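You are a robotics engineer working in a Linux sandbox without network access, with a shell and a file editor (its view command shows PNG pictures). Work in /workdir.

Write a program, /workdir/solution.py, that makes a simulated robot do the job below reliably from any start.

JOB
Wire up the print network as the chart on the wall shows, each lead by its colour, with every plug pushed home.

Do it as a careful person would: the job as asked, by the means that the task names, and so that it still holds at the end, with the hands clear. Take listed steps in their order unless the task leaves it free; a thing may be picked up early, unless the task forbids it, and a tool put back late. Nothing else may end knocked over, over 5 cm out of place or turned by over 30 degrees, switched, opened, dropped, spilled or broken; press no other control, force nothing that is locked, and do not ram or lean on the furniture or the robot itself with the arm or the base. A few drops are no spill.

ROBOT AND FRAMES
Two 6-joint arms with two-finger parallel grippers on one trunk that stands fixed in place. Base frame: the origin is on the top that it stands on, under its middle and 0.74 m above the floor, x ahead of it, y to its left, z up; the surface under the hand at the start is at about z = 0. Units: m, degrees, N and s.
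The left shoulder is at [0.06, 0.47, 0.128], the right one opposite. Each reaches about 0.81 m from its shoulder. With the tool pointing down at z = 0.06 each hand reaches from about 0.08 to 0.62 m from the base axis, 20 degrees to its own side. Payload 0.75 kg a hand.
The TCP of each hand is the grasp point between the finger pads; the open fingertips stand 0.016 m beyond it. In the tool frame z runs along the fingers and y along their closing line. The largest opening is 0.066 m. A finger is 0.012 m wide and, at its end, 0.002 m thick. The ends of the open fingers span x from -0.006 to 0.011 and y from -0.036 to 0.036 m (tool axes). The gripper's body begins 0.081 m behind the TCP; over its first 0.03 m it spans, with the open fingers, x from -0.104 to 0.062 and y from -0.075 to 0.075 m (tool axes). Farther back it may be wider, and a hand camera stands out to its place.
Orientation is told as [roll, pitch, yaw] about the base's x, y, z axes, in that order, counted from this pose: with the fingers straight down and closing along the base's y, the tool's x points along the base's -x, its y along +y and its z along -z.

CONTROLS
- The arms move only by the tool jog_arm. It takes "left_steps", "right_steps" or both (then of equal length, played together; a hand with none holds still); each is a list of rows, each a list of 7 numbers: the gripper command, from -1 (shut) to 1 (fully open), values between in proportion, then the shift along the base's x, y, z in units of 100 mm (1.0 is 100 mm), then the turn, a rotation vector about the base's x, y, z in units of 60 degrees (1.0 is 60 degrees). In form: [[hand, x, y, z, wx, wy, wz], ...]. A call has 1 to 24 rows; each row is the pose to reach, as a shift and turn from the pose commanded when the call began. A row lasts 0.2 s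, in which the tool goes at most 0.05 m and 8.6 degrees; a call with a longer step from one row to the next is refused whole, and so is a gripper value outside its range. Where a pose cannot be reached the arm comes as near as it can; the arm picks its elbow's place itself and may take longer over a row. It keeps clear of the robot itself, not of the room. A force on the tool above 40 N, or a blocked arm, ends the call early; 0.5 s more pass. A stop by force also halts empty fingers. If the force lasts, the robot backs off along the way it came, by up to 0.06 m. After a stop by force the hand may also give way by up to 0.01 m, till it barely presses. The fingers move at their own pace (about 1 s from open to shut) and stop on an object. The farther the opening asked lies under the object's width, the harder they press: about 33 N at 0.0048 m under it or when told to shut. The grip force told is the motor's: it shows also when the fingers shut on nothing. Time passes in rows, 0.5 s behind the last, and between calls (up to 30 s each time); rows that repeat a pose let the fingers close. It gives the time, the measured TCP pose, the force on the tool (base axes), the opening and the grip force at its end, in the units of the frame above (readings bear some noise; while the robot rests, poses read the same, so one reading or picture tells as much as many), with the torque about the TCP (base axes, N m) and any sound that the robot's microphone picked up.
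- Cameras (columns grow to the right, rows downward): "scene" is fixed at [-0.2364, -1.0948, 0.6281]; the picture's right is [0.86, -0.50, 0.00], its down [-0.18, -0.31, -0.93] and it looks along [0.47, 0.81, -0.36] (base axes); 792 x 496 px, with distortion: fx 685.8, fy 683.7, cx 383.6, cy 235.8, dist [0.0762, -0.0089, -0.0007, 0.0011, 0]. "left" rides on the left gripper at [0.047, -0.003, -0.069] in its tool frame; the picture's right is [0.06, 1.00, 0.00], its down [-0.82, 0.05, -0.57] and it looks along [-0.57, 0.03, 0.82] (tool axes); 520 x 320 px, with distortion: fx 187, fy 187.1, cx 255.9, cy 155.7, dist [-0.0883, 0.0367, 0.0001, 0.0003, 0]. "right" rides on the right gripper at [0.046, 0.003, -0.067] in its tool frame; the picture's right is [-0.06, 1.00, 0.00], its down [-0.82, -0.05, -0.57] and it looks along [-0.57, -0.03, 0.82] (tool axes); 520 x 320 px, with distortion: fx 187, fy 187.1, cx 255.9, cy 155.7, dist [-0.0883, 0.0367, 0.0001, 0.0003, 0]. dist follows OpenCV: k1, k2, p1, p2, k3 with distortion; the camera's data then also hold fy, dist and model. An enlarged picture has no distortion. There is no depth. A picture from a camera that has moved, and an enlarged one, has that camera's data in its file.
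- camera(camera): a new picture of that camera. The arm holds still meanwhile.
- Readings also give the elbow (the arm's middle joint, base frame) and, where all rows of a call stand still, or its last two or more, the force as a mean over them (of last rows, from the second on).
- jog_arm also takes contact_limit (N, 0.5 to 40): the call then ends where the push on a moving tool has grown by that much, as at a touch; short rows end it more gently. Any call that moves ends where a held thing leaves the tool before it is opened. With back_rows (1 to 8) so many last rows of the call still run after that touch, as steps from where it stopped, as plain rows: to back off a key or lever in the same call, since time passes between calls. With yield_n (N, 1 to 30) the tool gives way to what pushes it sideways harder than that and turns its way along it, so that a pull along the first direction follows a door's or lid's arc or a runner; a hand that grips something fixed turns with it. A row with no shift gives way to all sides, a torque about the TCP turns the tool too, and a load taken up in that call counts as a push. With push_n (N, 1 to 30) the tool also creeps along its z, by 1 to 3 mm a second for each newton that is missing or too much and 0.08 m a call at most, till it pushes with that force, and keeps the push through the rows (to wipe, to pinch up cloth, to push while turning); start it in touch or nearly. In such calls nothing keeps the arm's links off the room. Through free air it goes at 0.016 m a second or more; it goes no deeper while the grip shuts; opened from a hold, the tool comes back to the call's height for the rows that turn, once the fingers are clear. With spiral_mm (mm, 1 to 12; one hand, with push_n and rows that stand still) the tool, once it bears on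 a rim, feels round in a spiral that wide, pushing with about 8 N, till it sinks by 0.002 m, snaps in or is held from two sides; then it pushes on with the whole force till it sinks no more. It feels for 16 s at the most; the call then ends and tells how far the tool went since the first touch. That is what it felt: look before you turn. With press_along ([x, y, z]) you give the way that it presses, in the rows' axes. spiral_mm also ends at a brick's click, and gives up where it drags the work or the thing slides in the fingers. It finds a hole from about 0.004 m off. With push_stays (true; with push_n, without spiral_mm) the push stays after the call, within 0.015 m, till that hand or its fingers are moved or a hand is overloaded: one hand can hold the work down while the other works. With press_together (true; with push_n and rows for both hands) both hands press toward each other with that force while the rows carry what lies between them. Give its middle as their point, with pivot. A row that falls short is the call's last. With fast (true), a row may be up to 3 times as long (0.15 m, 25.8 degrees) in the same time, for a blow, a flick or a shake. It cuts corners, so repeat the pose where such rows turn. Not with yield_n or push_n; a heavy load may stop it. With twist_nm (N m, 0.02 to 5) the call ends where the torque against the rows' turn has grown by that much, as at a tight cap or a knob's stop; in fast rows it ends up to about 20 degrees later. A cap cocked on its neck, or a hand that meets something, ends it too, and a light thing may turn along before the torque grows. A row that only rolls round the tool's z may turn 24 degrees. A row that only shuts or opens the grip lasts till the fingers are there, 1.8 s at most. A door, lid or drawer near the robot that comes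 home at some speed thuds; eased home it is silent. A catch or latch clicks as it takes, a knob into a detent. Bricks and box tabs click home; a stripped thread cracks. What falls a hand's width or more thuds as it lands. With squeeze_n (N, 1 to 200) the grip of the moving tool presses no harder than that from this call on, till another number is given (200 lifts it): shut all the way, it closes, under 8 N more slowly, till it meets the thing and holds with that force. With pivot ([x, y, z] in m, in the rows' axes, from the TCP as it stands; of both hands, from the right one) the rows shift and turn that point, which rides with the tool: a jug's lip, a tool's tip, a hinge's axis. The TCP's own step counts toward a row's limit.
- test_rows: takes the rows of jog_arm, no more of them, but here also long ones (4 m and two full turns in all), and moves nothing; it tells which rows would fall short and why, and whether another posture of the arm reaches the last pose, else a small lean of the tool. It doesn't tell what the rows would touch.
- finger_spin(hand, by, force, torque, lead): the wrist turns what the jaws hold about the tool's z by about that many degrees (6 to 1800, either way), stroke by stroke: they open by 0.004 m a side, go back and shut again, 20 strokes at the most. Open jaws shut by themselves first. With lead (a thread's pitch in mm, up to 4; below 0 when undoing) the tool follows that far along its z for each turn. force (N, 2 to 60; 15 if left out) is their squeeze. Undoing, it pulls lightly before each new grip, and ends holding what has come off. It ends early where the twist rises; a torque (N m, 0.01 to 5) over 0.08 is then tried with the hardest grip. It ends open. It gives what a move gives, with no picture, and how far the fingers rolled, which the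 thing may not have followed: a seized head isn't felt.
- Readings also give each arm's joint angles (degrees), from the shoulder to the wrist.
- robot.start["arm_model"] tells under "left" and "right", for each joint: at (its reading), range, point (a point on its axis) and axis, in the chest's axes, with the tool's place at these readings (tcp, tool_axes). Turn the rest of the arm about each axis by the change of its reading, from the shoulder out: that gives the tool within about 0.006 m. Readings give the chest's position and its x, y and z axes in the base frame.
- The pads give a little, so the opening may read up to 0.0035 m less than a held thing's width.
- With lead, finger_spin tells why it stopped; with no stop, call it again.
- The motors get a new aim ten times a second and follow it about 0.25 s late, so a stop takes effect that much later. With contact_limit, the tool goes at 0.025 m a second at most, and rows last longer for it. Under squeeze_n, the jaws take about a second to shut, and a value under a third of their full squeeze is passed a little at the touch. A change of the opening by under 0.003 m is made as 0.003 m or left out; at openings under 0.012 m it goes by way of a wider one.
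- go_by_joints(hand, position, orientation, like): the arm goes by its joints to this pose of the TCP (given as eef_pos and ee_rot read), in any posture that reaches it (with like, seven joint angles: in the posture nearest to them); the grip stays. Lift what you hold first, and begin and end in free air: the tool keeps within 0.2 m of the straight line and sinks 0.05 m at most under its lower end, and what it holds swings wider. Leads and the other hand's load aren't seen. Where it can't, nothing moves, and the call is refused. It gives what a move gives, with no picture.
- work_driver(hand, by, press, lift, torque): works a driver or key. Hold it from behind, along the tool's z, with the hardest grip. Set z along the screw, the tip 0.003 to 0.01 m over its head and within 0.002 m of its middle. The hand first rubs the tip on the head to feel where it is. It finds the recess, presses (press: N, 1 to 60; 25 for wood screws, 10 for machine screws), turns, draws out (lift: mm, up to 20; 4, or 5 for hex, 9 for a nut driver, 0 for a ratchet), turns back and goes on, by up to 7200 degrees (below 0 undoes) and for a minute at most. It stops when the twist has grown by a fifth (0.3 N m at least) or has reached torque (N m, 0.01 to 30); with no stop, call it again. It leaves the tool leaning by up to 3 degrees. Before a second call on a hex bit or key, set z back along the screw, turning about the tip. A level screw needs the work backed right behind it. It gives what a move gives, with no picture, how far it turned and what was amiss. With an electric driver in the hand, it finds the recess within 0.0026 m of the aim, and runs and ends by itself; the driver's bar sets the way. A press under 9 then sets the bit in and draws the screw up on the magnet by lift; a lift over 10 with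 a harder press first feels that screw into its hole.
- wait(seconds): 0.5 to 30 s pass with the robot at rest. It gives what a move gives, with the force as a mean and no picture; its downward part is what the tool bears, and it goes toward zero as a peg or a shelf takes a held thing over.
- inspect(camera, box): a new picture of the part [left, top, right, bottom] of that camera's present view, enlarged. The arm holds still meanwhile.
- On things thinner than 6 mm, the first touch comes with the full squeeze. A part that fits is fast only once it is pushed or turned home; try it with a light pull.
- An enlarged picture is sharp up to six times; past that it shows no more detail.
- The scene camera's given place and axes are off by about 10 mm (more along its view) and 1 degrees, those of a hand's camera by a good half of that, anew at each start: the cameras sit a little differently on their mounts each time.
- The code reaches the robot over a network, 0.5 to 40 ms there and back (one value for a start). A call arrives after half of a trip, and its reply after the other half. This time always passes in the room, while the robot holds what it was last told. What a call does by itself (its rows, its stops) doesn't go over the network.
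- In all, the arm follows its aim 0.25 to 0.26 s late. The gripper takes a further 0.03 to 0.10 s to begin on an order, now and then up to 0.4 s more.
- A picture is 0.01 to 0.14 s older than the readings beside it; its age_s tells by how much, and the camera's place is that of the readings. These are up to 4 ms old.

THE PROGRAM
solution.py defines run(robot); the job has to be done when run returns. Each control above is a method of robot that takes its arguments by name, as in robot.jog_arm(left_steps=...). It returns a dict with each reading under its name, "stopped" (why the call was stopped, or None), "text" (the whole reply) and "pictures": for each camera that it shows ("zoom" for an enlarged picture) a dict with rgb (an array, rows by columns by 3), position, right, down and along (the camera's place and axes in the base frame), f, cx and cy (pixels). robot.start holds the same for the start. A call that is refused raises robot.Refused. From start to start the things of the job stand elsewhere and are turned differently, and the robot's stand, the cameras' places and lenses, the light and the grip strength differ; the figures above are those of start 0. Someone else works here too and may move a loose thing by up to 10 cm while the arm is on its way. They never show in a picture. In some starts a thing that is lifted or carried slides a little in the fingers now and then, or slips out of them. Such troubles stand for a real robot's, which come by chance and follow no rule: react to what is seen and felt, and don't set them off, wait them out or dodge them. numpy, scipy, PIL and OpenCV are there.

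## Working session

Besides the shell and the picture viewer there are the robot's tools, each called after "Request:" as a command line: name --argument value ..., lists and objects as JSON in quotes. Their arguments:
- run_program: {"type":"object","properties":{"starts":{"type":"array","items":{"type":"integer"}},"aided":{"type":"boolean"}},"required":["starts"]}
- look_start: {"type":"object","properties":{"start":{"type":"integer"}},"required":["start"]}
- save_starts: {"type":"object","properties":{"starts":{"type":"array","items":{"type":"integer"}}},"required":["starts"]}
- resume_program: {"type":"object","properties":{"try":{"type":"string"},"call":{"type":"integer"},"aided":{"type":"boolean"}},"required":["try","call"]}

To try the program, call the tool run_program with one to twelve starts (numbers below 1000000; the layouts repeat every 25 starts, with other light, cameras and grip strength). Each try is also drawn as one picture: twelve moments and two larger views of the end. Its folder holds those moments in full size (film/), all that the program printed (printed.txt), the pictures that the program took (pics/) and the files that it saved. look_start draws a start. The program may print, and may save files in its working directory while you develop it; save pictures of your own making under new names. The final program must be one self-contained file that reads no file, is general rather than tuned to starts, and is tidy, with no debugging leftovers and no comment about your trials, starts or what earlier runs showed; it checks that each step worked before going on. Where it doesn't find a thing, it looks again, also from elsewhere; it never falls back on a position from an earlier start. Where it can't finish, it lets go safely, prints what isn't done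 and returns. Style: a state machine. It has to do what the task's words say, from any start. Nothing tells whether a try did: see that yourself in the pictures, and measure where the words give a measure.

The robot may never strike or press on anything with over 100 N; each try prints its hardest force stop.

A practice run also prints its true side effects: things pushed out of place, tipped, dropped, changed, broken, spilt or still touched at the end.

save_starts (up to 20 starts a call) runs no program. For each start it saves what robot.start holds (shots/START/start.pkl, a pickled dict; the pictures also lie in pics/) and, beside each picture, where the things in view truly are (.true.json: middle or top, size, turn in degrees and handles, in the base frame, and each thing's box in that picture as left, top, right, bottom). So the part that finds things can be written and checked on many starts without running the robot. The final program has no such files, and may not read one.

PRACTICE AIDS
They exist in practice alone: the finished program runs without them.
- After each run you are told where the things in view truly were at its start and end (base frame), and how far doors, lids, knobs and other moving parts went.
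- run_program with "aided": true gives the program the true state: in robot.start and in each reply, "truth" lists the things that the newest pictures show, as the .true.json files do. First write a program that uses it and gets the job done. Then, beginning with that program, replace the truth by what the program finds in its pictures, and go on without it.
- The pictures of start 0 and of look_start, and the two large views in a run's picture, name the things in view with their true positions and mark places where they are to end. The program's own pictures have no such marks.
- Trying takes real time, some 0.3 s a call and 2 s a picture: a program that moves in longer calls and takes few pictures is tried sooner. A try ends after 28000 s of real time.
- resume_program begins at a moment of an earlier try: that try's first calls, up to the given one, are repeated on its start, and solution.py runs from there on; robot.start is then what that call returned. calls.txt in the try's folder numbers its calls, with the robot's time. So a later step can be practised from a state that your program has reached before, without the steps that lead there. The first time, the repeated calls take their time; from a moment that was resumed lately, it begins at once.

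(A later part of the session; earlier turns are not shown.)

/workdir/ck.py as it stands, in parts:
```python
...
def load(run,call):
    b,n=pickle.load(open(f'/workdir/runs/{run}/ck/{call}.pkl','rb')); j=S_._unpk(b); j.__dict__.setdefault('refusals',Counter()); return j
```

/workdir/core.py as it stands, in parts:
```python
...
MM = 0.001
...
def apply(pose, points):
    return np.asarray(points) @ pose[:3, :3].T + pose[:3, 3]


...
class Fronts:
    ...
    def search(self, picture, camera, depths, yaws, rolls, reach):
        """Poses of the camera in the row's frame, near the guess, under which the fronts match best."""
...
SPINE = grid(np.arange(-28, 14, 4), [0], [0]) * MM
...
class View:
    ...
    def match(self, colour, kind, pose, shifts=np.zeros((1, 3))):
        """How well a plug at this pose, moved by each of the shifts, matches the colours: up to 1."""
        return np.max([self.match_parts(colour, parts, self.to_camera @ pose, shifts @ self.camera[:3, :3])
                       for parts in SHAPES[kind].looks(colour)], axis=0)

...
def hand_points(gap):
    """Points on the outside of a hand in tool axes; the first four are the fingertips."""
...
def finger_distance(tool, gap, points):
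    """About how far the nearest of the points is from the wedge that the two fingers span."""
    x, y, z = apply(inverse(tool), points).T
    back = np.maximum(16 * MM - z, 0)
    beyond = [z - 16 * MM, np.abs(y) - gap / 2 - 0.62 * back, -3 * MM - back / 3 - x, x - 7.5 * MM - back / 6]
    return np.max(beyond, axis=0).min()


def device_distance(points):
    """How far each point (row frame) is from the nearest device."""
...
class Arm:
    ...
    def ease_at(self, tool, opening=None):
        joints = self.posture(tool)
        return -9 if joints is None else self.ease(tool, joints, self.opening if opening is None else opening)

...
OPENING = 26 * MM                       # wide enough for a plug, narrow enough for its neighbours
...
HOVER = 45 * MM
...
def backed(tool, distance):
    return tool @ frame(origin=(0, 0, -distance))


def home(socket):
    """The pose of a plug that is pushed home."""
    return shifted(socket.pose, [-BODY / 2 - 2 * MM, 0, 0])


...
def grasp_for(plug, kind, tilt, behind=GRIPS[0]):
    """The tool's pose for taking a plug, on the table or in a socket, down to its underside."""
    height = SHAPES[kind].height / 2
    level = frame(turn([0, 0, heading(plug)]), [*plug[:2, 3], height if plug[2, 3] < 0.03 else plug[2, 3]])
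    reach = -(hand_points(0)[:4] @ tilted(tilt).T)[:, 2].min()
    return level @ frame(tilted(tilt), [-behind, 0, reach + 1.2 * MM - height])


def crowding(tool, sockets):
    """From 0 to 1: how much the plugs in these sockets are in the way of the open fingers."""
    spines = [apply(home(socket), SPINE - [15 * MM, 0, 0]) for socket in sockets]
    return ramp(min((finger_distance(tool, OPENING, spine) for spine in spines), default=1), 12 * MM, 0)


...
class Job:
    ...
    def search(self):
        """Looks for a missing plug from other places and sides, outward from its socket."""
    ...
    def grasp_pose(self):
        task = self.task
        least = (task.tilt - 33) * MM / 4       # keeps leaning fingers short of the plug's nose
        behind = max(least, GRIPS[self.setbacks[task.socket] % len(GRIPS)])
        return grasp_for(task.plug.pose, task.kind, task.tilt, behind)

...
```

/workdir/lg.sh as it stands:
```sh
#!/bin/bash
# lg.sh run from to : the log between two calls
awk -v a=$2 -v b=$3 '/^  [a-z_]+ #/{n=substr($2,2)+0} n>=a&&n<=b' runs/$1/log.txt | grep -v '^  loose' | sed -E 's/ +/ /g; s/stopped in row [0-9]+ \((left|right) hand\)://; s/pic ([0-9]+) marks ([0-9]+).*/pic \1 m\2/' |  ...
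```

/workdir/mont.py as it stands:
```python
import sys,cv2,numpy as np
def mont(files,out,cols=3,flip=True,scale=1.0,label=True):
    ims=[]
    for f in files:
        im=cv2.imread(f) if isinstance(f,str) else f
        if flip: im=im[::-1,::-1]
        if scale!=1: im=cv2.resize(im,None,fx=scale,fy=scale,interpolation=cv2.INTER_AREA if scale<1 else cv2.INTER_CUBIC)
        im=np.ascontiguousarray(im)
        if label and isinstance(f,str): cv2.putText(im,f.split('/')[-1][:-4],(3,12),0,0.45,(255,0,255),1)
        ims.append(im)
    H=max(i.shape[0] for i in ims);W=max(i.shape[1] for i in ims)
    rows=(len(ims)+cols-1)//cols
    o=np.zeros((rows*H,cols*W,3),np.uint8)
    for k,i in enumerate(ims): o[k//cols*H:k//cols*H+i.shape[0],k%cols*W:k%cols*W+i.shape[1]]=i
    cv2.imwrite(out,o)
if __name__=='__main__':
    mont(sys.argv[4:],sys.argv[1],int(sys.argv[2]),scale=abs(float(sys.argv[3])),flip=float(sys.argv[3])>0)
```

```bash
cd /workdir && cat lv.py; cat mv.py; grep -n "INSOCKET PRINT SERVER USB" -B3 runs/060_start67/log.txt | cut -c1-200 | head -30; grep -h "INSOCKET PRINT SERVER USB" runs/05[19]_*/log.txt runs/060*/log.txt | awk '{print $NF}' | sort -n | tr '\n' ' '; echo; grep -h "INSOCKET LABEL PRINTER USB" runs/05[19]_*/log.txt runs/060*/log.txt | awk '{print $NF}' | sort -n | tr '\n' ' '; echo;  grep -h "INSOCKET \(COMPUTER\|DISK\) USB" runs/05[19]_*/log.txt runs/060*/log.txt | awk '{print $NF}' | sort -n | tr '\n' ' '
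```

```text
# lv.py run cols scale expr : pictures with fits drawn
from dev import *
from mont import mont
L,_=pickle.load(open(f'runs/{sys.argv[1]}/pics.pkl','rb')); ims=[]; k=float(sys.argv[3])
for i,p in enumerate(L):
    if eval(sys.argv[4]):
        V=type('V',(),dict(picture=Picture(p),to_camera=inverse(p['cam']))); im=canvas(V,k)
        if len(sys.argv)<6:
            for c,kind,pose in p['fits']: draw(im,V,kind,pose,k)
            for T,sh in p.get('cord',()): cv2.circle(im,np.int32(V.picture.project(apply(V.to_camera,T[:3,3]))*k),2,(255,0,255),-1)
            if 'grip' in p:
                for u in V.picture.project(apply(V.to_camera@p['grip'],hand_points(NARROW)[:4])): cv2.circle(im,np.int32(u*k),3,(255,255,0),-1)
        im=np.ascontiguousarray(im[::-1,::-1]); cv2.putText(im,f"{i} {p['tag']}",(3,14),0,0.5,(255,0,255),1); ims.append(im)
mont(ims,'v/a.png',int(sys.argv[2]),flip=False)
# mv.py cols scale run:i,j,k run:i,.. : pictures of several runs
from dev import *
from mont import mont
ims=[]; k=float(sys.argv[2])
for a in sys.argv[3:]:
    r,ids=a.split(':'); L,_=pickle.load(open(f'runs/{r}/pics.pkl','rb'))
    for i in map(int,ids.split(',')):
        p=L[i]; V=type('V',(),dict(picture=Picture(p),to_camera=inverse(p['cam']))); im=canvas(V,k)
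        if 'grip' in p:
            for u in V.picture.project(apply(V.to_camera@p['grip'],hand_points(NARROW)[:4])): cv2.circle(im,np.int32(u*k),3,(255,255,0),-1)
        if 'pull' in p: cv2.arrowedLine(im,*(np.int32(k*V.picture.project(apply(V.to_camera,apply(p['grip'],[0.002,0,0.016])+d*p['pull']))) for d in (0,1)),(255,0,255),1)
        if 'land' in p:
            for u in V.picture.project(apply(V.to_camera@p['land'][0],hand_points(p['land'][1])[:4])): cv2.circle(im,np.int32(u*k),3,(255,255,0),-1)
        im=np.ascontiguousarray(im[::-1,::-1]); cv2.putText(im,f"s{r.split('start')[1]} {i} {p['tag']}",(3,14),0,0.5,(255,0,255),1); ims.append(im)
mont(ims,'v/a.png',int(sys.argv[1]),flip=False)
465-    pic 79 marks 968 968 [-0.1  0.8  0.6 -0.1  0.  -0.1] chi 2
466-    INSOCKET GATEWAY LAN 2 yaw -1 out 1.2 score 1.00
467-    INSOCKET PRINT SERVER LAN yaw 1 out 0.3 score 0.97
468:    INSOCKET PRINT SERVER USB yaw -1 out 1.2 score 0.29
469-    pic 80 marks 879 879 [ 0.3 -0.   0.2  0.   0.   0. ] chi 0
470-    INSOCKET GATEWAY LAN 2 yaw -1 out 1.7 score 1.00
471-    INSOCKET PRINT SERVER LAN yaw 1 out 0.5 score 0.98
472:    INSOCKET PRINT SERVER USB yaw -1 out 1.6 score 0.25
0.04 0.07 0.25 0.29 0.31 0.54 0.55 0.55 0.56 0.56 0.56 0.56 0.56 0.57 0.57 0.58 0.58 0.58 0.59 0.59 0.59 0.59 0.60 0.62 0.63 0.63 0.63 0.64 0.64 0.66 0.66 0.66 0.67 0.67 0.67 0.67 0.68 0.69 0.70 0.70 0.71 0.71 0.74 
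0.00 0.00 0.90 0.93 0.95 0.95 0.96 0.96 0.96 0.96 0.96 0.96 0.97 0.97 0.97 0.97 0.97 0.98 0.98 0.98 0.98 0.98 0.98 0.98 0.98 0.98 0.99 0.99 0.99 0.99 0.99 0.99 0.99 0.99 0.99 1.00 1.00 
0.52 0.59 0.62 0.62 0.62 0.62 0.62 0.62 0.63 0.63 0.63 0.63 0.63 0.63 0.64 0.64 0.64 0.64 0.65 0.65 0.65 0.65 0.65 0.65 0.65 0.66 0.66 0.66 0.66 0.66 0.66 0.66 0.66 0.66 0.67 0.67 0.67 0.67 0.67 0.68 0.68 0.68 0.68 0.68 0.68 0.68 0.68 0.68 0.69 0.69 0.69 0.69 0.69 0.69 0.69 0.70 0.70 0.70 0.70 0.71 0.71 0.72 0.72 0.72 0.72 0.72 0.72 0.72 0.72 0.72 0.73 0.73 0.74 0.74 0.74 0.74 0.74 0.75 0.76 0.77 0.77 0.78 0.82 0.82 
```

```bash
cd /workdir && grep -n "INSOCKET PRINT SERVER USB" -B3 runs/059_start53/log.txt runs/059_start50/log.txt | grep pic | cut -c1-80; python3 mv.py 2 1 060_start67:79,80; cat dev.py | head -40
```

```text
runs/059_start53/log.txt-520-    pic 85 marks 1098 1098 [ 0.2 -0.1 -0.2  0.1 -0.
runs/059_start50/log.txt-522-    pic 83 marks 1195 1195 [ 0.1  0.6  0.3  0.1  0.
# development helpers on top of core
import sys,pickle,time,os
sys.path.insert(0,'/workdir')
from core import *
np.set_printoptions(precision=2,suppress=True,linewidth=170)
U=np.r_[[1e3]*3,[1/DEG]*3]
FR=Fronts()
LOG=[]
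def snap(arm,box,tag='',**kw):
    r=arm.robot.inspect(camera=arm.hand,box=[float(b) for b in box]); d=dict(r['pictures']['zoom'])
    d.update(hand=arm.hand,tag=tag,truth=r.get('truth'),cam=arm.camera,tool=arm.tool,gap=arm.gap,q=arm.joints,lean=arm.lean,tic=arm.calibration.tool_in_camera,row=arm.calibration.row(),**kw)
    LOG.append(d); return Picture(d)
def observe(arm,P,hidden=None,wide=False):
    c=arm.calibration; cam,S,_=c.predict(arm.joints,arm.lean); sd=np.sqrt(np.diag(S))
    start=cam; reaches=(1.6,1,.6,.4,.4)
    if hidden is None: hidden=finger_mask(P,arm.gap,c.tool_in_camera)
    if wide:
        start=FR.search(P,cam,np.arange(-0.11,0.09,0.01),[0],np.array([-4,0,4])*DEG,(120,25))[0]; reaches=(4,3,2.5,2,1.6,1,.6,.4,.4)
    elif sd[:3].max()>1.5*MM:
        start=FR.search(P,cam,np.arange(-1,2)*sd[0],[0],[0],(15,15))[0]; reaches=(3,2,1.6,1,.6,.4,.4)
    seen,I,m=FR.fit(P,start,cam,S,hidden,reaches)
    d=between(cam,seen); chi=d@np.linalg.solve(S,d)
    print('  obs',arm.hand[0],len(m),d*U,'chi %.1f'%chi,'sd',sd*U)
    if len(m)>60 and chi<120: c.correct(arm.joints,arm.lean,seen,I)
    LOG[-1].update(prior=cam,S=S,start=start,seen=seen,n=len(m),cam=arm.camera,tool=arm.tool)
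def setup(arm):
    s=arm.side; c=arm.calibration; B=inverse(c.row())
    arm.move(B@frame(tilted(-10),[0.30,0.22*s,0.17]),opening=0.03,rest=1)
    t,share=fit_fingers(snap(arm,[130,60,390,220],'finger'),arm.gap,c.tool_in_camera); print('fingers',share,between(c.tool_in_camera,t)*U)
    c.tool_in_camera=t; c.camera_in_tool=inverse(t)
    arm.move(B@frame(tilted(25),[0.33,0.15*s,0.17]),opening=FULL_GAP,rest=1)
    observe(arm,snap(arm,[130,40,390,200],'far'),wide=True); print(c.state[:3]*[1e3,1e3,1/DEG])
    for y,d,tl,yw in (((0.0,0.2,(25,35,15),(15,30,0)),(0.23,0.17,(15,25),(-15,0)),(0.02,0.16,(35,25,45),(0,15,30))) if s>0 else ((-0.17,0.2,(25,35,15),(15,30,0)),(-0.43,0.17,(15,25),(-15,0)),(-0.17,0.16,(35,25,45),(0,15,30)))):
        v=arm.viewpoint(np.array([0,y,0.05]),d,3,tl,yw)
        if v is None: print('no view',y); continue
        arm.travel(v); observe(arm,snap(arm,[130,60,390,220],'cal'))
    print(c.state[:3]*[1e3,1e3,1/DEG],c.state[3:9]/DEG,c.state[9:15]/DEG)
def show(arm,t=''):
    r=arm.reply; h=arm.hand; T=arm.tool
    print(t,'t=%.1f'%r['t'],T[:3,3]*1e3,'F',r[h+'_force'],'gap',r[h+'_finger_gap'],r[h+'_grasp_force'],r['stopped'] or '',[l for l in r['text'].split('\n') if not l.startswith(('left_','right_','chest','t:','left joints','right joints'))])
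```

View /workdir/v/a.png

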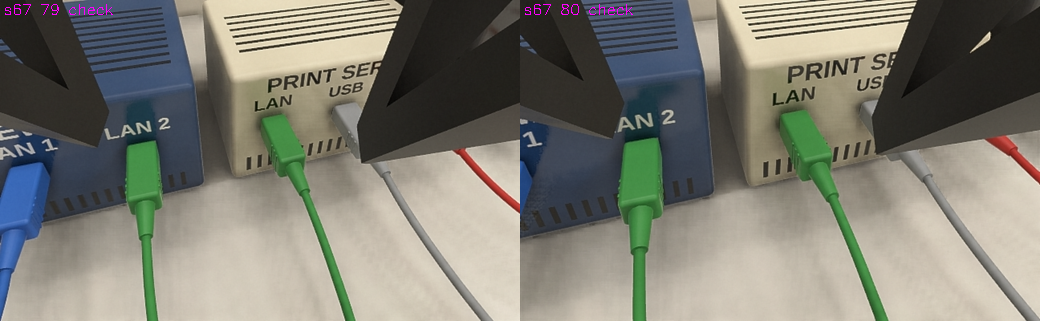

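```bash
cd /workdir && ./lg.sh 060_start62 300 352 170 | head -70
```

```text
 lift #302 t=478.7 
 pic 65 m0
 examine #304 t=481.1 
 pic 66 m0
 held [ 3.2 0. -13.7 0.4 0.5 -0.3] 0.97 was 0.97 [ 2. -12.2 -0.2] gap 14.8 33.2
 align #306 t=483.4 
 #307 tip [-39.8 0.2 20.2 0.4 0.2 0.2] F [ 4. 9.1 -2.3] gap 14.8 
 #308 tip [-13.7 -3.9 4.5 -0.1 0.3 -0.2] F [-5.5 -7. 1.4] gap 14.8 
 pic 67 m558
 held [ 3.5 0.1 -13.7 0.2 -1.4 -0.3] 0.95 was 0.91 [ 3.2 -13.7 0.5] gap 14.8 32.9
 #310 tip [-8.7 -1.1 3.7 -0.2 -0. 0.1] F [-4.5 -7.6 0.9] gap 14.8 
 #311 tip [-5.6 -0.7 2.6 -0.1 -0. 0.1] F [-4.4 -7.4 0.9] gap 14.8 
 #312 tip [-2. -0.2 1.4 0.3 -0. 0.1] F [-5.2 -7.5 0.8] gap 14.8 
 #313 tip [-1.9 -1.7 1.1 0. -0. -0.2] F [-3.5 -7. -0.2] gap 14.8 
 enter #313 t=490.1 
 #314 tip [ 0.9 0.8 -0.2 -0.6 0.8 0.2] F [0.6 3.1 3. ] gap 14.8 the right went: [0.0018, -0.0004, 0.0]  it sank and bears again, or is held from two sides; 
 push #314 t=501.3 
 #315 tip [ 2.6 0.9 -0.1 -0.4 0.1 0.2] F [-8.7 4.3 2. ] gap 14.8 
 #316 tip [ 7.4 0.5 -0.1 -0.2 -0.2 0.6] F [-12.9 4.9 -2.8] gap 14.8 heard: snap
 #317 tip [ 7.2 0.5 -0.3 -0.1 -0.2 0.8] F [-2.8 -3.4 -1.5] gap 14.8 
 release #317 t=504.5 
 pic 68 m864
 choose #321 t=509.4 
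== grey LABEL PRINTER USB right 15 [ -37.7 -205.4 5.9 0.1 0.8 52.4] 0.71
 approach #321 t=509.4 
 pic 69 m0
 cord 6 6 6 6
 grasp #324 t=514.0 
 !! SETBACK grasp LABEL PRINTER USB Unreachable no straight way -> release
 release #324 t=514.0 
 pic 70 m867
 choose #328 t=519.8 
== grey LABEL PRINTER USB right 15 [ -37.7 -205.6 6. 0.4 0.6 52.6] 0.79
 approach #328 t=519.8 
 pic 71 m0
 cord 5 6 6 6
 grasp #331 t=524.4 
 #332 err [-0.3 -2.1 31.4] F [-13.7 -14.6 17.7] gap 25.8 
 !! SETBACK grasp LABEL PRINTER USB Setback something is in the hand's way -> release
 release #332 t=525.9 
 pic 72 m876
 choose #336 t=531.3 
== grey LABEL PRINTER USB right 15 [ -37.8 -205.5 6. 0.2 0.8 52.4] 0.77
 approach #336 t=531.3 
 pic 73 m0
 cord 6 6 6 6
 grasp #339 t=536.0 
 #340 err [-2.3 -2.1 32.1] F [-17.4 -16.1 19. ] gap 25.8 
 !! SETBACK grasp LABEL PRINTER USB Setback something is in the hand's way -> release
 release #340 t=537.7 
 pic 74 m871
 choose #344 t=543.1 
== grey LABEL PRINTER USB right 15 [ -37.8 -205.7 6. 0.2 1. 52.3] 0.75
 approach #344 t=543.1 
 pic 75 m0
 cord 6 6 6 6
 grasp #347 t=547.7 
 !! SETBACK grasp LABEL PRINTER USB Unreachable no straight way -> release
 release #347 t=547.7 
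 pic 76 m845
 choose #351 t=553.5 
== grey LABEL PRINTER USB right 15 INDIRECT-CORD [ -37.9 -205.7 6. 0.4 0.7 52.9] 0.78
 take_cord #351 t=553.5 
 pic 77 m583
 cord 4 4 5 4 4 4 4 5 3 3 3 3 5 4 4 5 5 5 5 4 0 0 0
 cordgrasp right [ -65. -241.6 17.6 -0. -30. 52.9] pull [-41.5 -17.5 0. ]
 descended [-0.9 1.5 -0.7] gap 2.6
```

```bash
cd /workdir && ./lg.sh 060_start62 352 480 120 | grep -v "^ *$" | cut -c1-130 | head -120; python3 mv.py 3 0.75 060_start62:68,69,77,78,79,80,81,82,83
```

```text
 drag #357 t=563.9 
 release #358 t=565.6 
 pic 78 m887
 choose #362 t=571.5 
== red PRINT SERVER DC IN right 35 [ -47.5 -255.4 7. -0. -0. 17.3] 0.90
 approach #362 t=571.5 
 pic 79 m0
 cord 6 6 6 6
 grasp #365 t=575.2 
 #366 err [-7.9 -4.8 13.9] F [-4.3 -4.6 1.4] gap 25.5 
 #367 err [ 0.4 1.2 -0.4] F [-4.2 -4.5 3.6] gap 25.5 
 #368 err [ 0.5 1.8 -0.3] F [-3.8 -5. 2.2] gap 13.0 
 lift #368 t=578.9 
 pic 80 m0
 examine #370 t=581.2 
 pic 81 m196
 held [ 5.2 -0.1 -11.2 0. 1.1 -0.8] 0.99 was 0.90 [ 2.9 -10.9 0.4] gap 13.0 33.0
 align #372 t=583.1 
 #373 tip [-39.3 -0.8 15. 0.3 0.2 0.6] F [0.7 0.4 3.3] gap 13.0 
 #374 tip [-14.3 -1.6 4.3 -0. -0.1 0. ] F [-3.9 -6.5 0.9] gap 12.8 
 pic 82 m439
 held [ 5.2 -0.1 -11.1 -0. 1.4 -0.9] 1.00 was 1.00 [ 5.2 -11.2 1.1] gap 12.8 33.1
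 #376 tip [-8.7 -1.7 2.2 -0. 0.1 -0.3] F [-4.4 -5.8 1.1] gap 12.8 
 #377 tip [-4.6 -0.9 2.1 -0.2 0. 0.1] F [-4.8 -5.8 1.2] gap 12.8 
 #378 tip [-2.6 -0.7 2.2 0.1 0.1 0. ] F [-4. -5.7 1.1] gap 12.8 
 #379 tip [-1.7 -0.2 2.3 0.4 -0. 0.1] F [-2. -2.3 2.6] gap 12.8 
 #380 tip [-2.6 -0.8 0.9 -0.1 -0.1 -0. ] F [-3.6 -5.6 -0.5] gap 13.0 
 enter #380 t=590.7 
 #381 tip [ 2.9 -0.1 -0.7 -4.2 2.1 2.4] F [-1.7 -3.3 -1.4] gap 12.8 the right went: [0.0052, -0.001, -0.0006]  it sank a
 push #381 t=603.4 
 #382 tip [ 3.6 0.2 -1.2 -0.5 0.1 -0.2] F [-13.7 0.8 5.8] gap 12.8 
 #383 tip [ 3.9 0.3 -1.4 -0.2 -0.1 -0.3] F [-19.2 0. 1.9] gap 12.8 
 #384 tip [ 7.6 0.3 -1.2 -0.6 1.1 1. ] F [-18.5 -3.5 -3.6] gap 12.8 heard: snap
 #385 tip [ 7.5 0.3 -0.8 -0.6 1.2 0.8] F [-6.3 -5.8 2.8] gap 12.8 
 release #385 t=607.9 
 choose #387 t=610.6 
== grey LABEL PRINTER USB right 30 [ -61. -227.7 6. 0.4 0.4 49.4] 0.73
 approach #387 t=610.6 
 pic 83 m0
 !! SETBACK approach LABEL PRINTER USB Setback the plug is not where it was -> release
 release #390 t=614.6 
 pic 84 m772
 choose #394 t=620.4 
== grey LABEL PRINTER USB right 50 INDIRECT-CORD [ -25.5 -158.8 5.9 0.1 0.5 69. ] 0.61
 take_cord #394 t=620.4 
 pic 85 m611
 cord 0 0 0 0 0 0 0 0 0 2 5 6 6 5 6 5 5 5 6 6 6 8 4
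 !! SETBACK take_cord LABEL PRINTER USB Setback no place to take the cord -> release
 release #396 t=622.9 
 pic 86 m745
 choose #400 t=628.0 
== grey LABEL PRINTER USB right 50 INDIRECT-CORD [ -25.2 -157.9 5.9 -0. 0.4 69.4] 0.62
 take_cord #400 t=628.0 
 pic 87 m595
 cord 0 0 0 0 0 0 0 0 0 2 5 5 6 6 6 5 5 6 5 6 6 5 8
 cordgrasp right [-104.7 -238.7 17.4 -0. -15. 39.4] pull [-56.2 21.1 0. ]
 descended [-1.4 1.7 0.4] gap 0.0
 !! SETBACK take_cord LABEL PRINTER USB Setback the fingers don't hold the cord alone -> release
 release #407 t=638.6 
 pic 88 m805
 choose #411 t=643.6 
== grey LABEL PRINTER USB right 40 INDIRECT-CORD [ -25.6 -157.8 5.9 0.1 1.1 65.5] 0.60
 take_cord #411 t=643.6 
 pic 89 m635
 cord 0 0 3 5 6 5 5 6 6 5 5 5 6 6 4 5 5 5 5 5 5 5 6
 cordgrasp right [-105. -239.8 17.4 0. -15. 41.5] pull [-56.9 19.1 0. ]
 descended [ 1.3 -0.6 -0.7] gap 0.0
 !! SETBACK take_cord LABEL PRINTER USB Setback the fingers don't hold the cord alone -> release
 release #417 t=653.5 
 pic 90 m788
 choose #421 t=658.9 
== grey LABEL PRINTER USB right 40 INDIRECT-CORD [ -25.9 -158.5 5.9 0.1 0.7 65.8] 0.64
 take_cord #421 t=658.9 
 pic 91 m651
 cord 0 0 5 6 6 6 6 6 5 5 5 5 5 5 6 6 6 6 6 6 6 5 8
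 cordgrasp right [ -61.9 -197.5 17.6 0. -30. 17.8] pull [-58.6 12.7 0. ]
 descended [ 3.6 -2. 0. ] gap 0.0
 !! SETBACK take_cord LABEL PRINTER USB Setback the fingers don't hold the cord alone -> release
 release #429 t=670.3 
 pic 92 m764
 choose #433 t=675.3 
 search #433 t=675.3 
 pic 93 m969
 pic 94 m730
 pic 95 m950
 pic 96 m776
 pic 97 m403
 choose #443 t=687.6 
== grey LABEL PRINTER USB right -10 INDIRECT-CORD [ -14.4 -157.7 5.9 0.1 0.3 72.2] 0.60
 take_cord #443 t=687.6 
 pic 98 m518
 cord 0 0 0 0 0 0 0 0 0 0 0 0 0 0 0 0 0 0 0 0 0 0 0
 !! SETBACK take_cord LABEL PRINTER USB Setback no place to take the cord -> release
 release #445 t=690.4 
 pic 99 m738
 choose #449 t=695.7 
== grey LABEL PRINTER USB right -10 INDIRECT-CORD [ -14.4 -157.7 5.9 0.1 0.3 72.2] 0.60
 take_cord #449 t=695.7 
 pic 100 m638
 cord 0 0 0 0 0 0 0 0 0 0 0 0 0 0 0 0 0 0 0 0 0 0 0
 !! SETBACK take_cord LABEL PRINTER USB Setback no place to take the cord -> release
 release #451 t=698.3 
 pic 101 m716
 choose #455 t=703.1 
== grey LABEL PRINTER USB right -10 INDIRECT-CORD [ -14.4 -157.7 5.9 0.1 0.3 72.2] 0.60
 take_cord #455 t=703.1 
 pic 102 m510
 cord 0 0 0 0 0 0 0 0 0 0 0 3 5 5 6 5 6 5 5 6 6 8 6
 cordgrasp right [-133.9 -261.5 16.5 -0. -45. 24.2] pull [-41. -18.4 0. ]
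 descended [ 3.8 -2.1 2.3] gap 2.3
 drag #463 t=715.2 
 #464 tool [-171. -283. 20.1] F [3.6 5.1 0.3] gap 2.0 heard: pop
 release #464 t=717.0 
 pic 103 m741
 choose #468 t=722.2 
 check #468 t=722.2 
 pic 104 m577
 INSOCKET DISK USB yaw -1 out 0.6 score 0.68
 INSOCKET COMPUTER USB yaw 0 out 0.5 score 0.65
 INSOCKET COMPUTER LAN yaw 0 out 0.1 score 0.94
```

View /workdir/v/a.png

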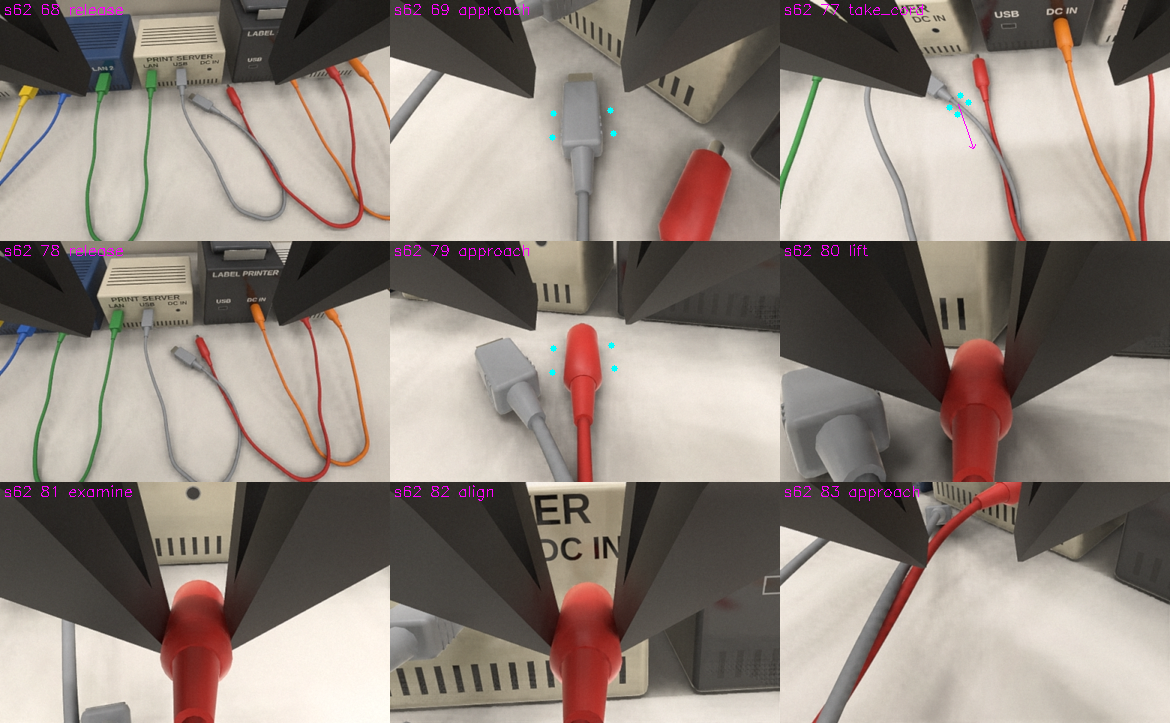

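```bash
cd /workdir && python3 mv.py 3 0.75 060_start62:84,85,87,89,91,92,98,102,103
```

```text
(no output)
```

View /workdir/v/a.png

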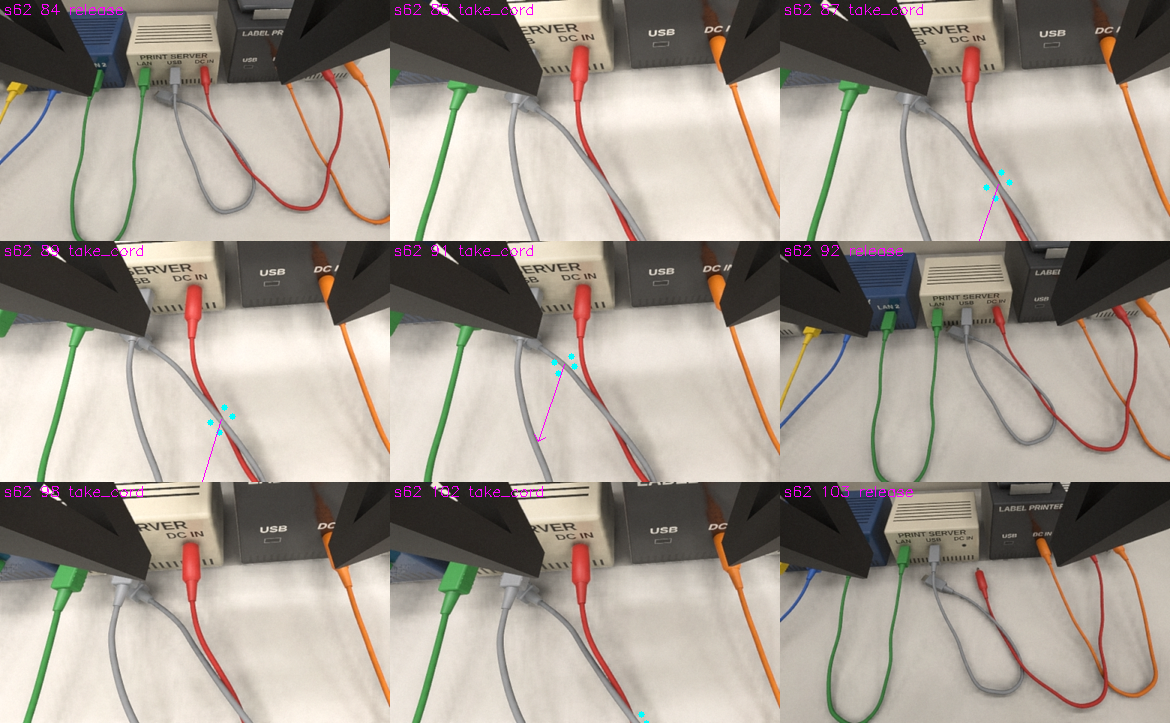

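```bash
cd /workdir && cat ck.py; cat > t20.py <<'EOF'
import glob,re,sys
from ck import *
rows=[]
for d in sorted(sum((glob.glob(f'runs/{p}_*') for p in ('041','051','059','060')),[])):
    L=open(d+'/log.txt').read().split('\n')
    for i,l in enumerate(L):
        m=re.match(r'  grasp #(\d+)',l)
        if not m: continue
        out='ok'; errs=[]
        for k in L[i+1:]:
            if 'SETBACK' in k: out=k.split('Setback')[-1].split('Unreachable')[-1][:30]
            if 'err' in k: errs.append(re.search(r'err (\[[^\]]*\])',k)[1])
            if re.match(r'  \w+ #',k): break
        try: job=load(d[5:],int(m[1]))
        except Exception as e: print(d,m[1],e); continue
        job=job[0] if isinstance(job,tuple) else job
        t=job.task
        if t is None or t.socket in job.proud: continue
        g=job.grasp_pose()
        ds=[min([finger_distance(p,OPENING,apply(home(s),SPINE-[15*MM,0,0])) for s in job.seated]+[1]) for p in (g,backed(g,0.02),backed(g,0.04))]
        db=min([finger_distance(g,OPENING,apply(home(s),SPINE[3:])) for s in job.seated]+[1])
        rows.append((ds[0]*1e3,db*1e3,d[5:],m[1],t.tilt,out,t.arm.ease_at(g,OPENING),t.arm.ease_at(backed(g,HOVER),OPENING),errs[-1:] ))
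for r in sorted(rows):
    if r[0]<9 or r[5]!='ok': print('%.1f body %.1f %s #%s tilt %d %s ease %.2f %.2f %s'%r)
print(len(rows))
EOF
python3 t20.py
```

```text
# load a checkpoint offline: from ck import *; job=load(run,call)
import sys,pickle,io
sys.path.insert(0,'/workdir')
import solution as S_
from solution import *
def load(run,call):
    b,n=pickle.load(open(f'/workdir/runs/{run}/ck/{call}.pkl','rb')); j=S_._unpk(b); j.__dict__.setdefault('refusals',Counter()); return j
-7.1 body 14.6 041_start32 #320 tilt 30 ok ease 0.60 0.96 ['[1.2 0.4 0.3]']
-6.2 body 15.1 059_start57 #337 tilt 30 ok ease 0.62 0.98 ['[ 0.3 -1.1 -1.1]']
-0.2 body 22.7 060_start65 #339 tilt 30 ok ease 0.21 0.82 ['[ 0.9 -0.5 -0.5]']
0.2 body 18.3 041_start37 #362 tilt 15  no straight way -> release ease 0.36 0.34 []
1.0 body 18.4 060_start62 #339 tilt 15  something is in the hand's wa ease 0.23 0.42 ['[-2.3 -2.1 32.1]']
2.8 body 28.9 051_start30 #304 tilt 25 ok ease 0.69 1.00 ['[2.2 0.6 0.5]']
2.8 body 11.2 059_start56 #183 tilt 30 ok ease 0.77 1.00 ['[ 0.6  1.1 -0.2]']
2.8 body 15.5 041_start32 #135 tilt 30 ok ease 0.35 1.00 ['[ 0.4  0.1 -0.1]']
3.1 body 14.0 051_start44 #387 tilt 30 ok ease 0.54 1.00 ['[ 1.5 -0.  -1. ]']
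3.7 body 17.4 041_start31 #196 tilt 30 ok ease 0.76 1.00 ['[1.2 0.3 0.3]']
3.7 body 18.6 059_start57 #79 tilt 30 ok ease 0.52 0.95 ['[0.9 0.7 1.1]']
3.9 body 24.9 051_start40 #433 tilt 50 ok ease 1.00 1.00 ['[ 0.8 -0.9 -0.5]']
4.2 body 29.2 059_start56 #204 tilt 30 ok ease 1.00 1.00 ['[-0.3  2.1  0.5]']
4.3 body 19.2 059_start49 #230 tilt 30 ok ease 0.44 0.89 ['[ 0.8 -0.  -1. ]']
4.4 body 3.6 051_start47 #317 tilt 25 ok ease 0.86 1.00 ['[-1.2 -0.4 -2.1]']
4.7 body 22.4 060_start62 #324 tilt 15  no straight way -> release ease 0.36 0.33 []
5.0 body 18.7 059_start54 #313 tilt 30 ok ease 1.00 1.00 ['[-0.3 -0.5 -0. ]']
5.1 body 9.2 041_start27 #435 tilt 30 ok ease 1.00 1.00 ['[ 0.6 -0.6  0.2]']
5.3 body 18.7 051_start29 #301 tilt 30 ok ease 1.00 1.00 ['[-0.7 -0.9 -1.1]']
5.3 body 22.9 060_start62 #347 tilt 15  no straight way -> release ease 0.36 0.33 []
5.4 body 32.2 041_start31 #217 tilt 35 ok ease 1.00 1.00 ['[-0.1  0.4  0.8]']
5.4 body 23.2 041_start37 #355 tilt 15  no straight way -> release ease 0.36 0.33 []
5.4 body 19.2 041_start29 #465 tilt 30 ok ease 1.00 1.00 ['[ 0.5 -0.4 -0.3]']
5.4 body 22.8 060_start62 #331 tilt 15  something is in the hand's wa ease 0.36 0.34 ['[-0.3 -2.1 31.4]']
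5.4 body 21.8 041_start25 #309 tilt 30 ok ease 1.00 1.00 ['[-0.5  1.6 -0.2]']
5.6 body 10.4 059_start52 #351 tilt 30 ok ease 1.00 1.00 ['[1.6 1.7 1.5]']
5.8 body 29.9 041_start25 #286 tilt 45 ok ease 1.00 1.00 ['[-0.1  0.  -1.1]']
6.1 body 25.0 051_start41 #409 tilt 40 ok ease 1.00 1.00 ['[ 0.8 -0.1 -0.8]']
6.2 body 31.1 051_start47 #351 tilt 30 ok ease 0.88 1.00 ['[-1.7  0.5 -1.2]']
6.5 body 30.5 059_start50 #293 tilt 45 ok ease 1.00 1.00 ['[-0.9  1.3 -0.7]']
6.9 body 22.8 059_start50 #319 tilt 30 ok ease 1.00 1.00 ['[-0.1  0.9 -0.5]']
7.0 body 24.1 060_start61 #339 tilt 35 ok ease 0.72 1.00 ['[-0.3 -1.  -1. ]']
7.1 body 31.3 060_start63 #351 tilt 50 ok ease 1.00 1.00 ['[ 0.9 -0.6  0. ]']
7.3 body 15.1 041_start30 #490 tilt 30 ok ease 1.00 1.00 ['[0.5 0.3 2. ]']
7.3 body 16.4 051_start47 #269 tilt 20 ok ease 1.00 1.00 ['[1.1 0.5 0.2]']
7.4 body 34.4 059_start49 #282 tilt 35 ok ease 1.00 1.00 ['[ 0.8  1.  -0.2]']
7.5 body 31.6 060_start62 #230 tilt 30 ok ease 1.00 1.00 ['[ 1.5  1.3 -0.3]']
7.6 body 31.7 041_start37 #237 tilt 30 ok ease 1.00 1.00 ['[ 0.7 -0.9 -0.7]']
7.6 body 22.1 051_start40 #214 tilt 30 ok ease 1.00 1.00 ['[ 0.3 -0.5  0.2]']
7.8 body 30.4 059_start57 #357 tilt 45 ok ease 1.00 1.00 ['[-0.6  0.5 -0.2]']
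7.8 body 35.0 060_start65 #363 tilt 35 ok ease 1.00 1.00 ['[ 0.2 -1.  -1.3]']
7.9 body 33.1 059_start49 #112 tilt 30 ok ease 1.00 1.00 ['[ 0.2 -0.7  0. ]']
7.9 body 23.4 041_start32 #252 tilt 30 ok ease 1.00 1.00 ['[-0.4 -0.2 -0.4]']
8.0 body 30.8 041_start32 #341 tilt 45  the fingers don't hold the pl ease 1.00 1.00 ['[ 4.  -3.8  1.5]']
8.0 body 24.3 059_start57 #267 tilt 30 ok ease 1.00 1.00 ['[-1.   0.7  0.6]']
8.1 body 32.5 060_start71 #393 tilt 35 ok ease 1.00 1.00 ['[ 0.7 -0.1  0.5]']
8.1 body 9.4 051_start45 #402 tilt 35 ok ease 0.39 0.72 ['[-0.3 -0.8 -1.5]']
8.9 body 32.7 041_start37 #330 tilt 30 ok ease 1.00 1.00 ['[ 1.1 -0.  -0.5]']
26.8 body 52.1 051_start30 #350 tilt 25  stopped in row 3 (right hand) ease 0.88 1.00 ['[-16.3 -19.9  -1.6]']
27.4 body 52.8 051_start30 #362 tilt 25  stopped in row 3 (right hand) ease 0.89 1.00 ['[-15.8 -19.4   0.6]']
46.3 body 66.9 051_start41 #352 tilt 25  stopped in row 3 (left hand): ease 0.76 1.00 ['[-34.7  24.1  -1.2]']
62.3 body 89.5 051_start29 #351 tilt 25  the fingers don't hold the pl ease 1.00 1.00 ['[ 0.6 -0.4  0.3]']
62.6 body 89.9 059_start54 #363 tilt 25  the fingers don't hold the pl ease 1.00 1.00 ['[ 0.4 -1.3  0.4]']
82.2 body 102.5 041_start37 #391 tilt 30  the fingers don't hold the pl ease 1.00 1.00 ['[-0.6  1.6  1.2]']
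86.4 body 95.6 041_start37 #437 tilt 45  stopped in row 3 (right hand) ease 0.89 0.84 ['[ -3.2 -38.1  -0. ]']
716
```

```bash
cd /workdir && cat > t21.py <<'EOF'
from ck import *
job=load('060_start62',331); t=job.task; g=job.grasp_pose()
for b in range(0,50,5):
    p=backed(g,b*MM); P=apply(p,hand_points(OPENING)); d=device_distance(P); i=6+np.argmin(d[6:])
    print(b,'%.2f'%t.arm.ease_at(p,OPENING),'min %.1f'%(d[i]*1e3),hand_points(OPENING)[i]*1e3,P[i]*1e3, 'fingers',d[:6].min()*1e3)
for tilt in range(-20,61,5):
    g=grasp_for(t.plug.pose,'usb',tilt); print(tilt,' '.join('%.2f'%t.arm.ease_at(backed(g,b*MM),OPENING) for b in (0,11,22,33,45)),'crowd %.2f'%crowding(g,job.seated))
EOF
python3 t21.py; python3 sm.py 041_start37 | cut -c1-250
```

```text
0 0.36 min 7.9 [-22. -55. -70.] [   4.2 -238.1   91.9] fingers 23.961401634295633
5 0.42 min 8.6 [-25. -77. -85.] [  20.2 -253.4  112. ] fingers 24.754335868810056
10 0.33 min 7.6 [-25. -77. -85.] [  19.4 -254.4  116.8] fingers 25.547270103324475
15 0.25 min 6.6 [-25. -77. -85.] [  18.6 -255.4  121.6] fingers 26.340204337838898
20 0.16 min 5.5 [-25. -77. -85.] [  17.8 -256.5  126.5] fingers 27.13313857235332
25 0.08 min 4.5 [-25. -77. -85.] [  17.  -257.5  131.3] fingers 27.92607280686774
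30 -0.01 min 3.5 [-25. -77. -85.] [  16.2 -258.5  136.1] fingers 28.719007041382163
35 -0.09 min 2.5 [-25. -77. -85.] [  15.4 -259.5  141. ] fingers 29.511941275896586
40 -0.04 min 3.1 [-25. -77. -85.] [  14.6 -260.5  145.8] fingers 30.304875510411005
45 0.34 min 7.6 [-25. -77. -85.] [  13.8 -261.6  150.6] fingers 31.097809744925428
-20 -1.25 -0.39 -0.01 -0.20 -0.17 crowd 1.00
-15 -0.69 -0.15 0.21 0.06 0.20 crowd 1.00
-10 -0.42 -0.16 -0.04 0.09 0.48 crowd 1.00
-5 -0.79 -0.73 -0.66 -0.60 0.21 crowd 1.00
0 -0.66 -0.66 -0.66 -0.66 0.05 crowd 1.00
5 -0.29 -0.24 -0.19 -0.14 -0.02 crowd 1.00
10 0.07 0.17 0.27 0.37 0.47 crowd 0.77
15 0.36 0.32 0.13 -0.06 0.34 crowd 0.55
20 -0.01 -0.25 -0.50 -0.70 0.24 crowd 0.34
25 -0.51 -0.82 -0.78 -0.55 0.05 crowd 0.15
30 -0.87 -0.59 -0.31 -0.03 0.28 crowd 0.00
35 -0.49 -0.17 0.15 0.47 0.75 crowd 0.00
40 -0.12 0.03 0.08 0.13 0.20 crowd 0.00
45 -0.75 -0.72 -0.69 -0.67 -0.03 crowd 0.00
50 -1.28 -1.26 -1.23 -1.19 -1.15 crowd 0.00
55 -1.85 -1.84 -1.83 -1.81 -1.78 crowd 0.29
60 -2.43 -2.44 -2.45 -2.45 -2.44 crowd 1.00
### 041_start37 ['END 827.3 522 seated 14 checked 14']
  SEARCH #132
#136 yellow MODEM OUT left 30 (-107,78,7;-14) 0.91 !!approach: the plug is not where it was
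  SEARCH #143
#150 yellow MODEM OUT left 30 INDIRECT-CORD (-109,78,9;-15) 0.35
#352 grey LABEL PRINTER USB right 15 (-38,-207,6;52) 0.73 !!grasp: no straight way
#359 grey LABEL PRINTER USB right 15 (-38,-207,6;53) 0.77 !!grasp: no straight way
#366 grey LABEL PRINTER USB right 15 INDIRECT-CORD (-38,-207,6;52) 0.79
#377 grey LABEL PRINTER USB right 25 INDIRECT-CORD (-85,-191,6;54) 0.64
#388 red PRINT SERVER DC IN right 30 (-124,-222,7;30) 0.87 RU36 !!grasp: the fingers don't hold the plug
#403 red PRINT SERVER DC IN right 30 INDIRECT-CORD (-98,-206,7;31) 0.88
#414 grey LABEL PRINTER USB right 30 (-74,-237,6;20) 0.79 !!lift: a cord is caught between the fingers PUT_DOWN#424
  SEARCH #430
#434 red PRINT SERVER DC IN right 45 (-231,-194,8;85) 1.00 RU36 << stopped in row 3 (right hand): the force on the tool passed its limit at 40 N (the readin>> !!grasp: stopped in row 3 (right hand): the force on the tool passed its limit at 40 N (the
#466 red PRINT SERVER DC IN right 25 INDIRECT-CORD (-234,-191,9;85) 0.99 !!take_cord: no place to take the cord
#472 red PRINT SERVER DC IN right 30 INDIRECT-CORD (-31,-164,7;39) 0.80
  check 14 
```

```bash
cd /workdir && grep -n "take_cord #" -A3 runs/060_start71/log.txt | grep -v "^--" | cut -c1-120 | head -32; python3 lv.py 060_start71 3 0.75 'p["tag"]=="take_cord"'
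```

```text
299:  take_cord #239 t=399.1 
300-    pic 56 marks 239 239 [ 0.1 -0.   0.6  0.1 -0.1 -0. ] chi 1
301-    cord 6 7 6 6 6 6 6 6 6 6 6 6 6 6 6 6 6 6 6 6 6 6 6
302-  !! SETBACK take_cord POWER DC A Setback no place to take the cord -> release
339:  take_cord #268 t=440.1 
340-    pic 62 marks 215 215 [ 0.1 -0.1  0.4  0.1 -0.  -0. ] chi 0
341-    cord 6 6 6 6 6 6 6 6 6 6 6 6 6 6 6 6 6 6 6 6 6 6 6
342-  !! SETBACK take_cord POWER DC A Setback no place to take the cord -> release
348:  take_cord #274 t=447.2 
349-    pic 64 marks 252 252 [ 0.3 -0.1  0.5  0.1 -0.1 -0.1] chi 1
350-    cord 7 6 6 6 6 6 6 6 6 6 6 6 6 6 6 6 6 6 6 6 6 6 6
351-  !! SETBACK take_cord POWER DC A Setback no place to take the cord -> release
420:  take_cord #329 t=533.6 
421-    pic 75 marks 493 493 [-0.2 -0.   0.6  0.1 -0.  -0.1] chi 1
422-    cord 8 8 8 7 8 8 7 7 7 7 7 8 8 8 7 6 1 4 8 8 8 9 6
423-    cordgrasp left [-85.4  52.5  17.6   0.  -30.  -28.8] pull [-26.3  14.5   0. ]
461:  take_cord #362 t=585.0 
462-    pic 81 marks 222 222 [ 0.2 -0.1  0.4  0.1 -0.  -0. ] chi 0
463-    cord 7 6 6 6 6 6 6 6 6 6 6 6 6 6 6 6 6 6 6 6 6 6 6
464-    cordgrasp right [ -86.7 -293.2   16.5    0.   -45.   -21.8] pull [-47.1 -37.1   0. ]
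549:  take_cord #417 t=670.3 
550-    pic 94 marks 0 0 [0. 0. 0. 0. 0. 0.] chi 0
551-    cord 6 6 6 6 6 6 6 6 6 6 6 6 6 6 6 6 6 6 6 7 6 6 6
552-    cordgrasp right [-112.3 -331.9   17.6    0.   -30.   -39.7] pull [-34.6  28.7   0. ]
```

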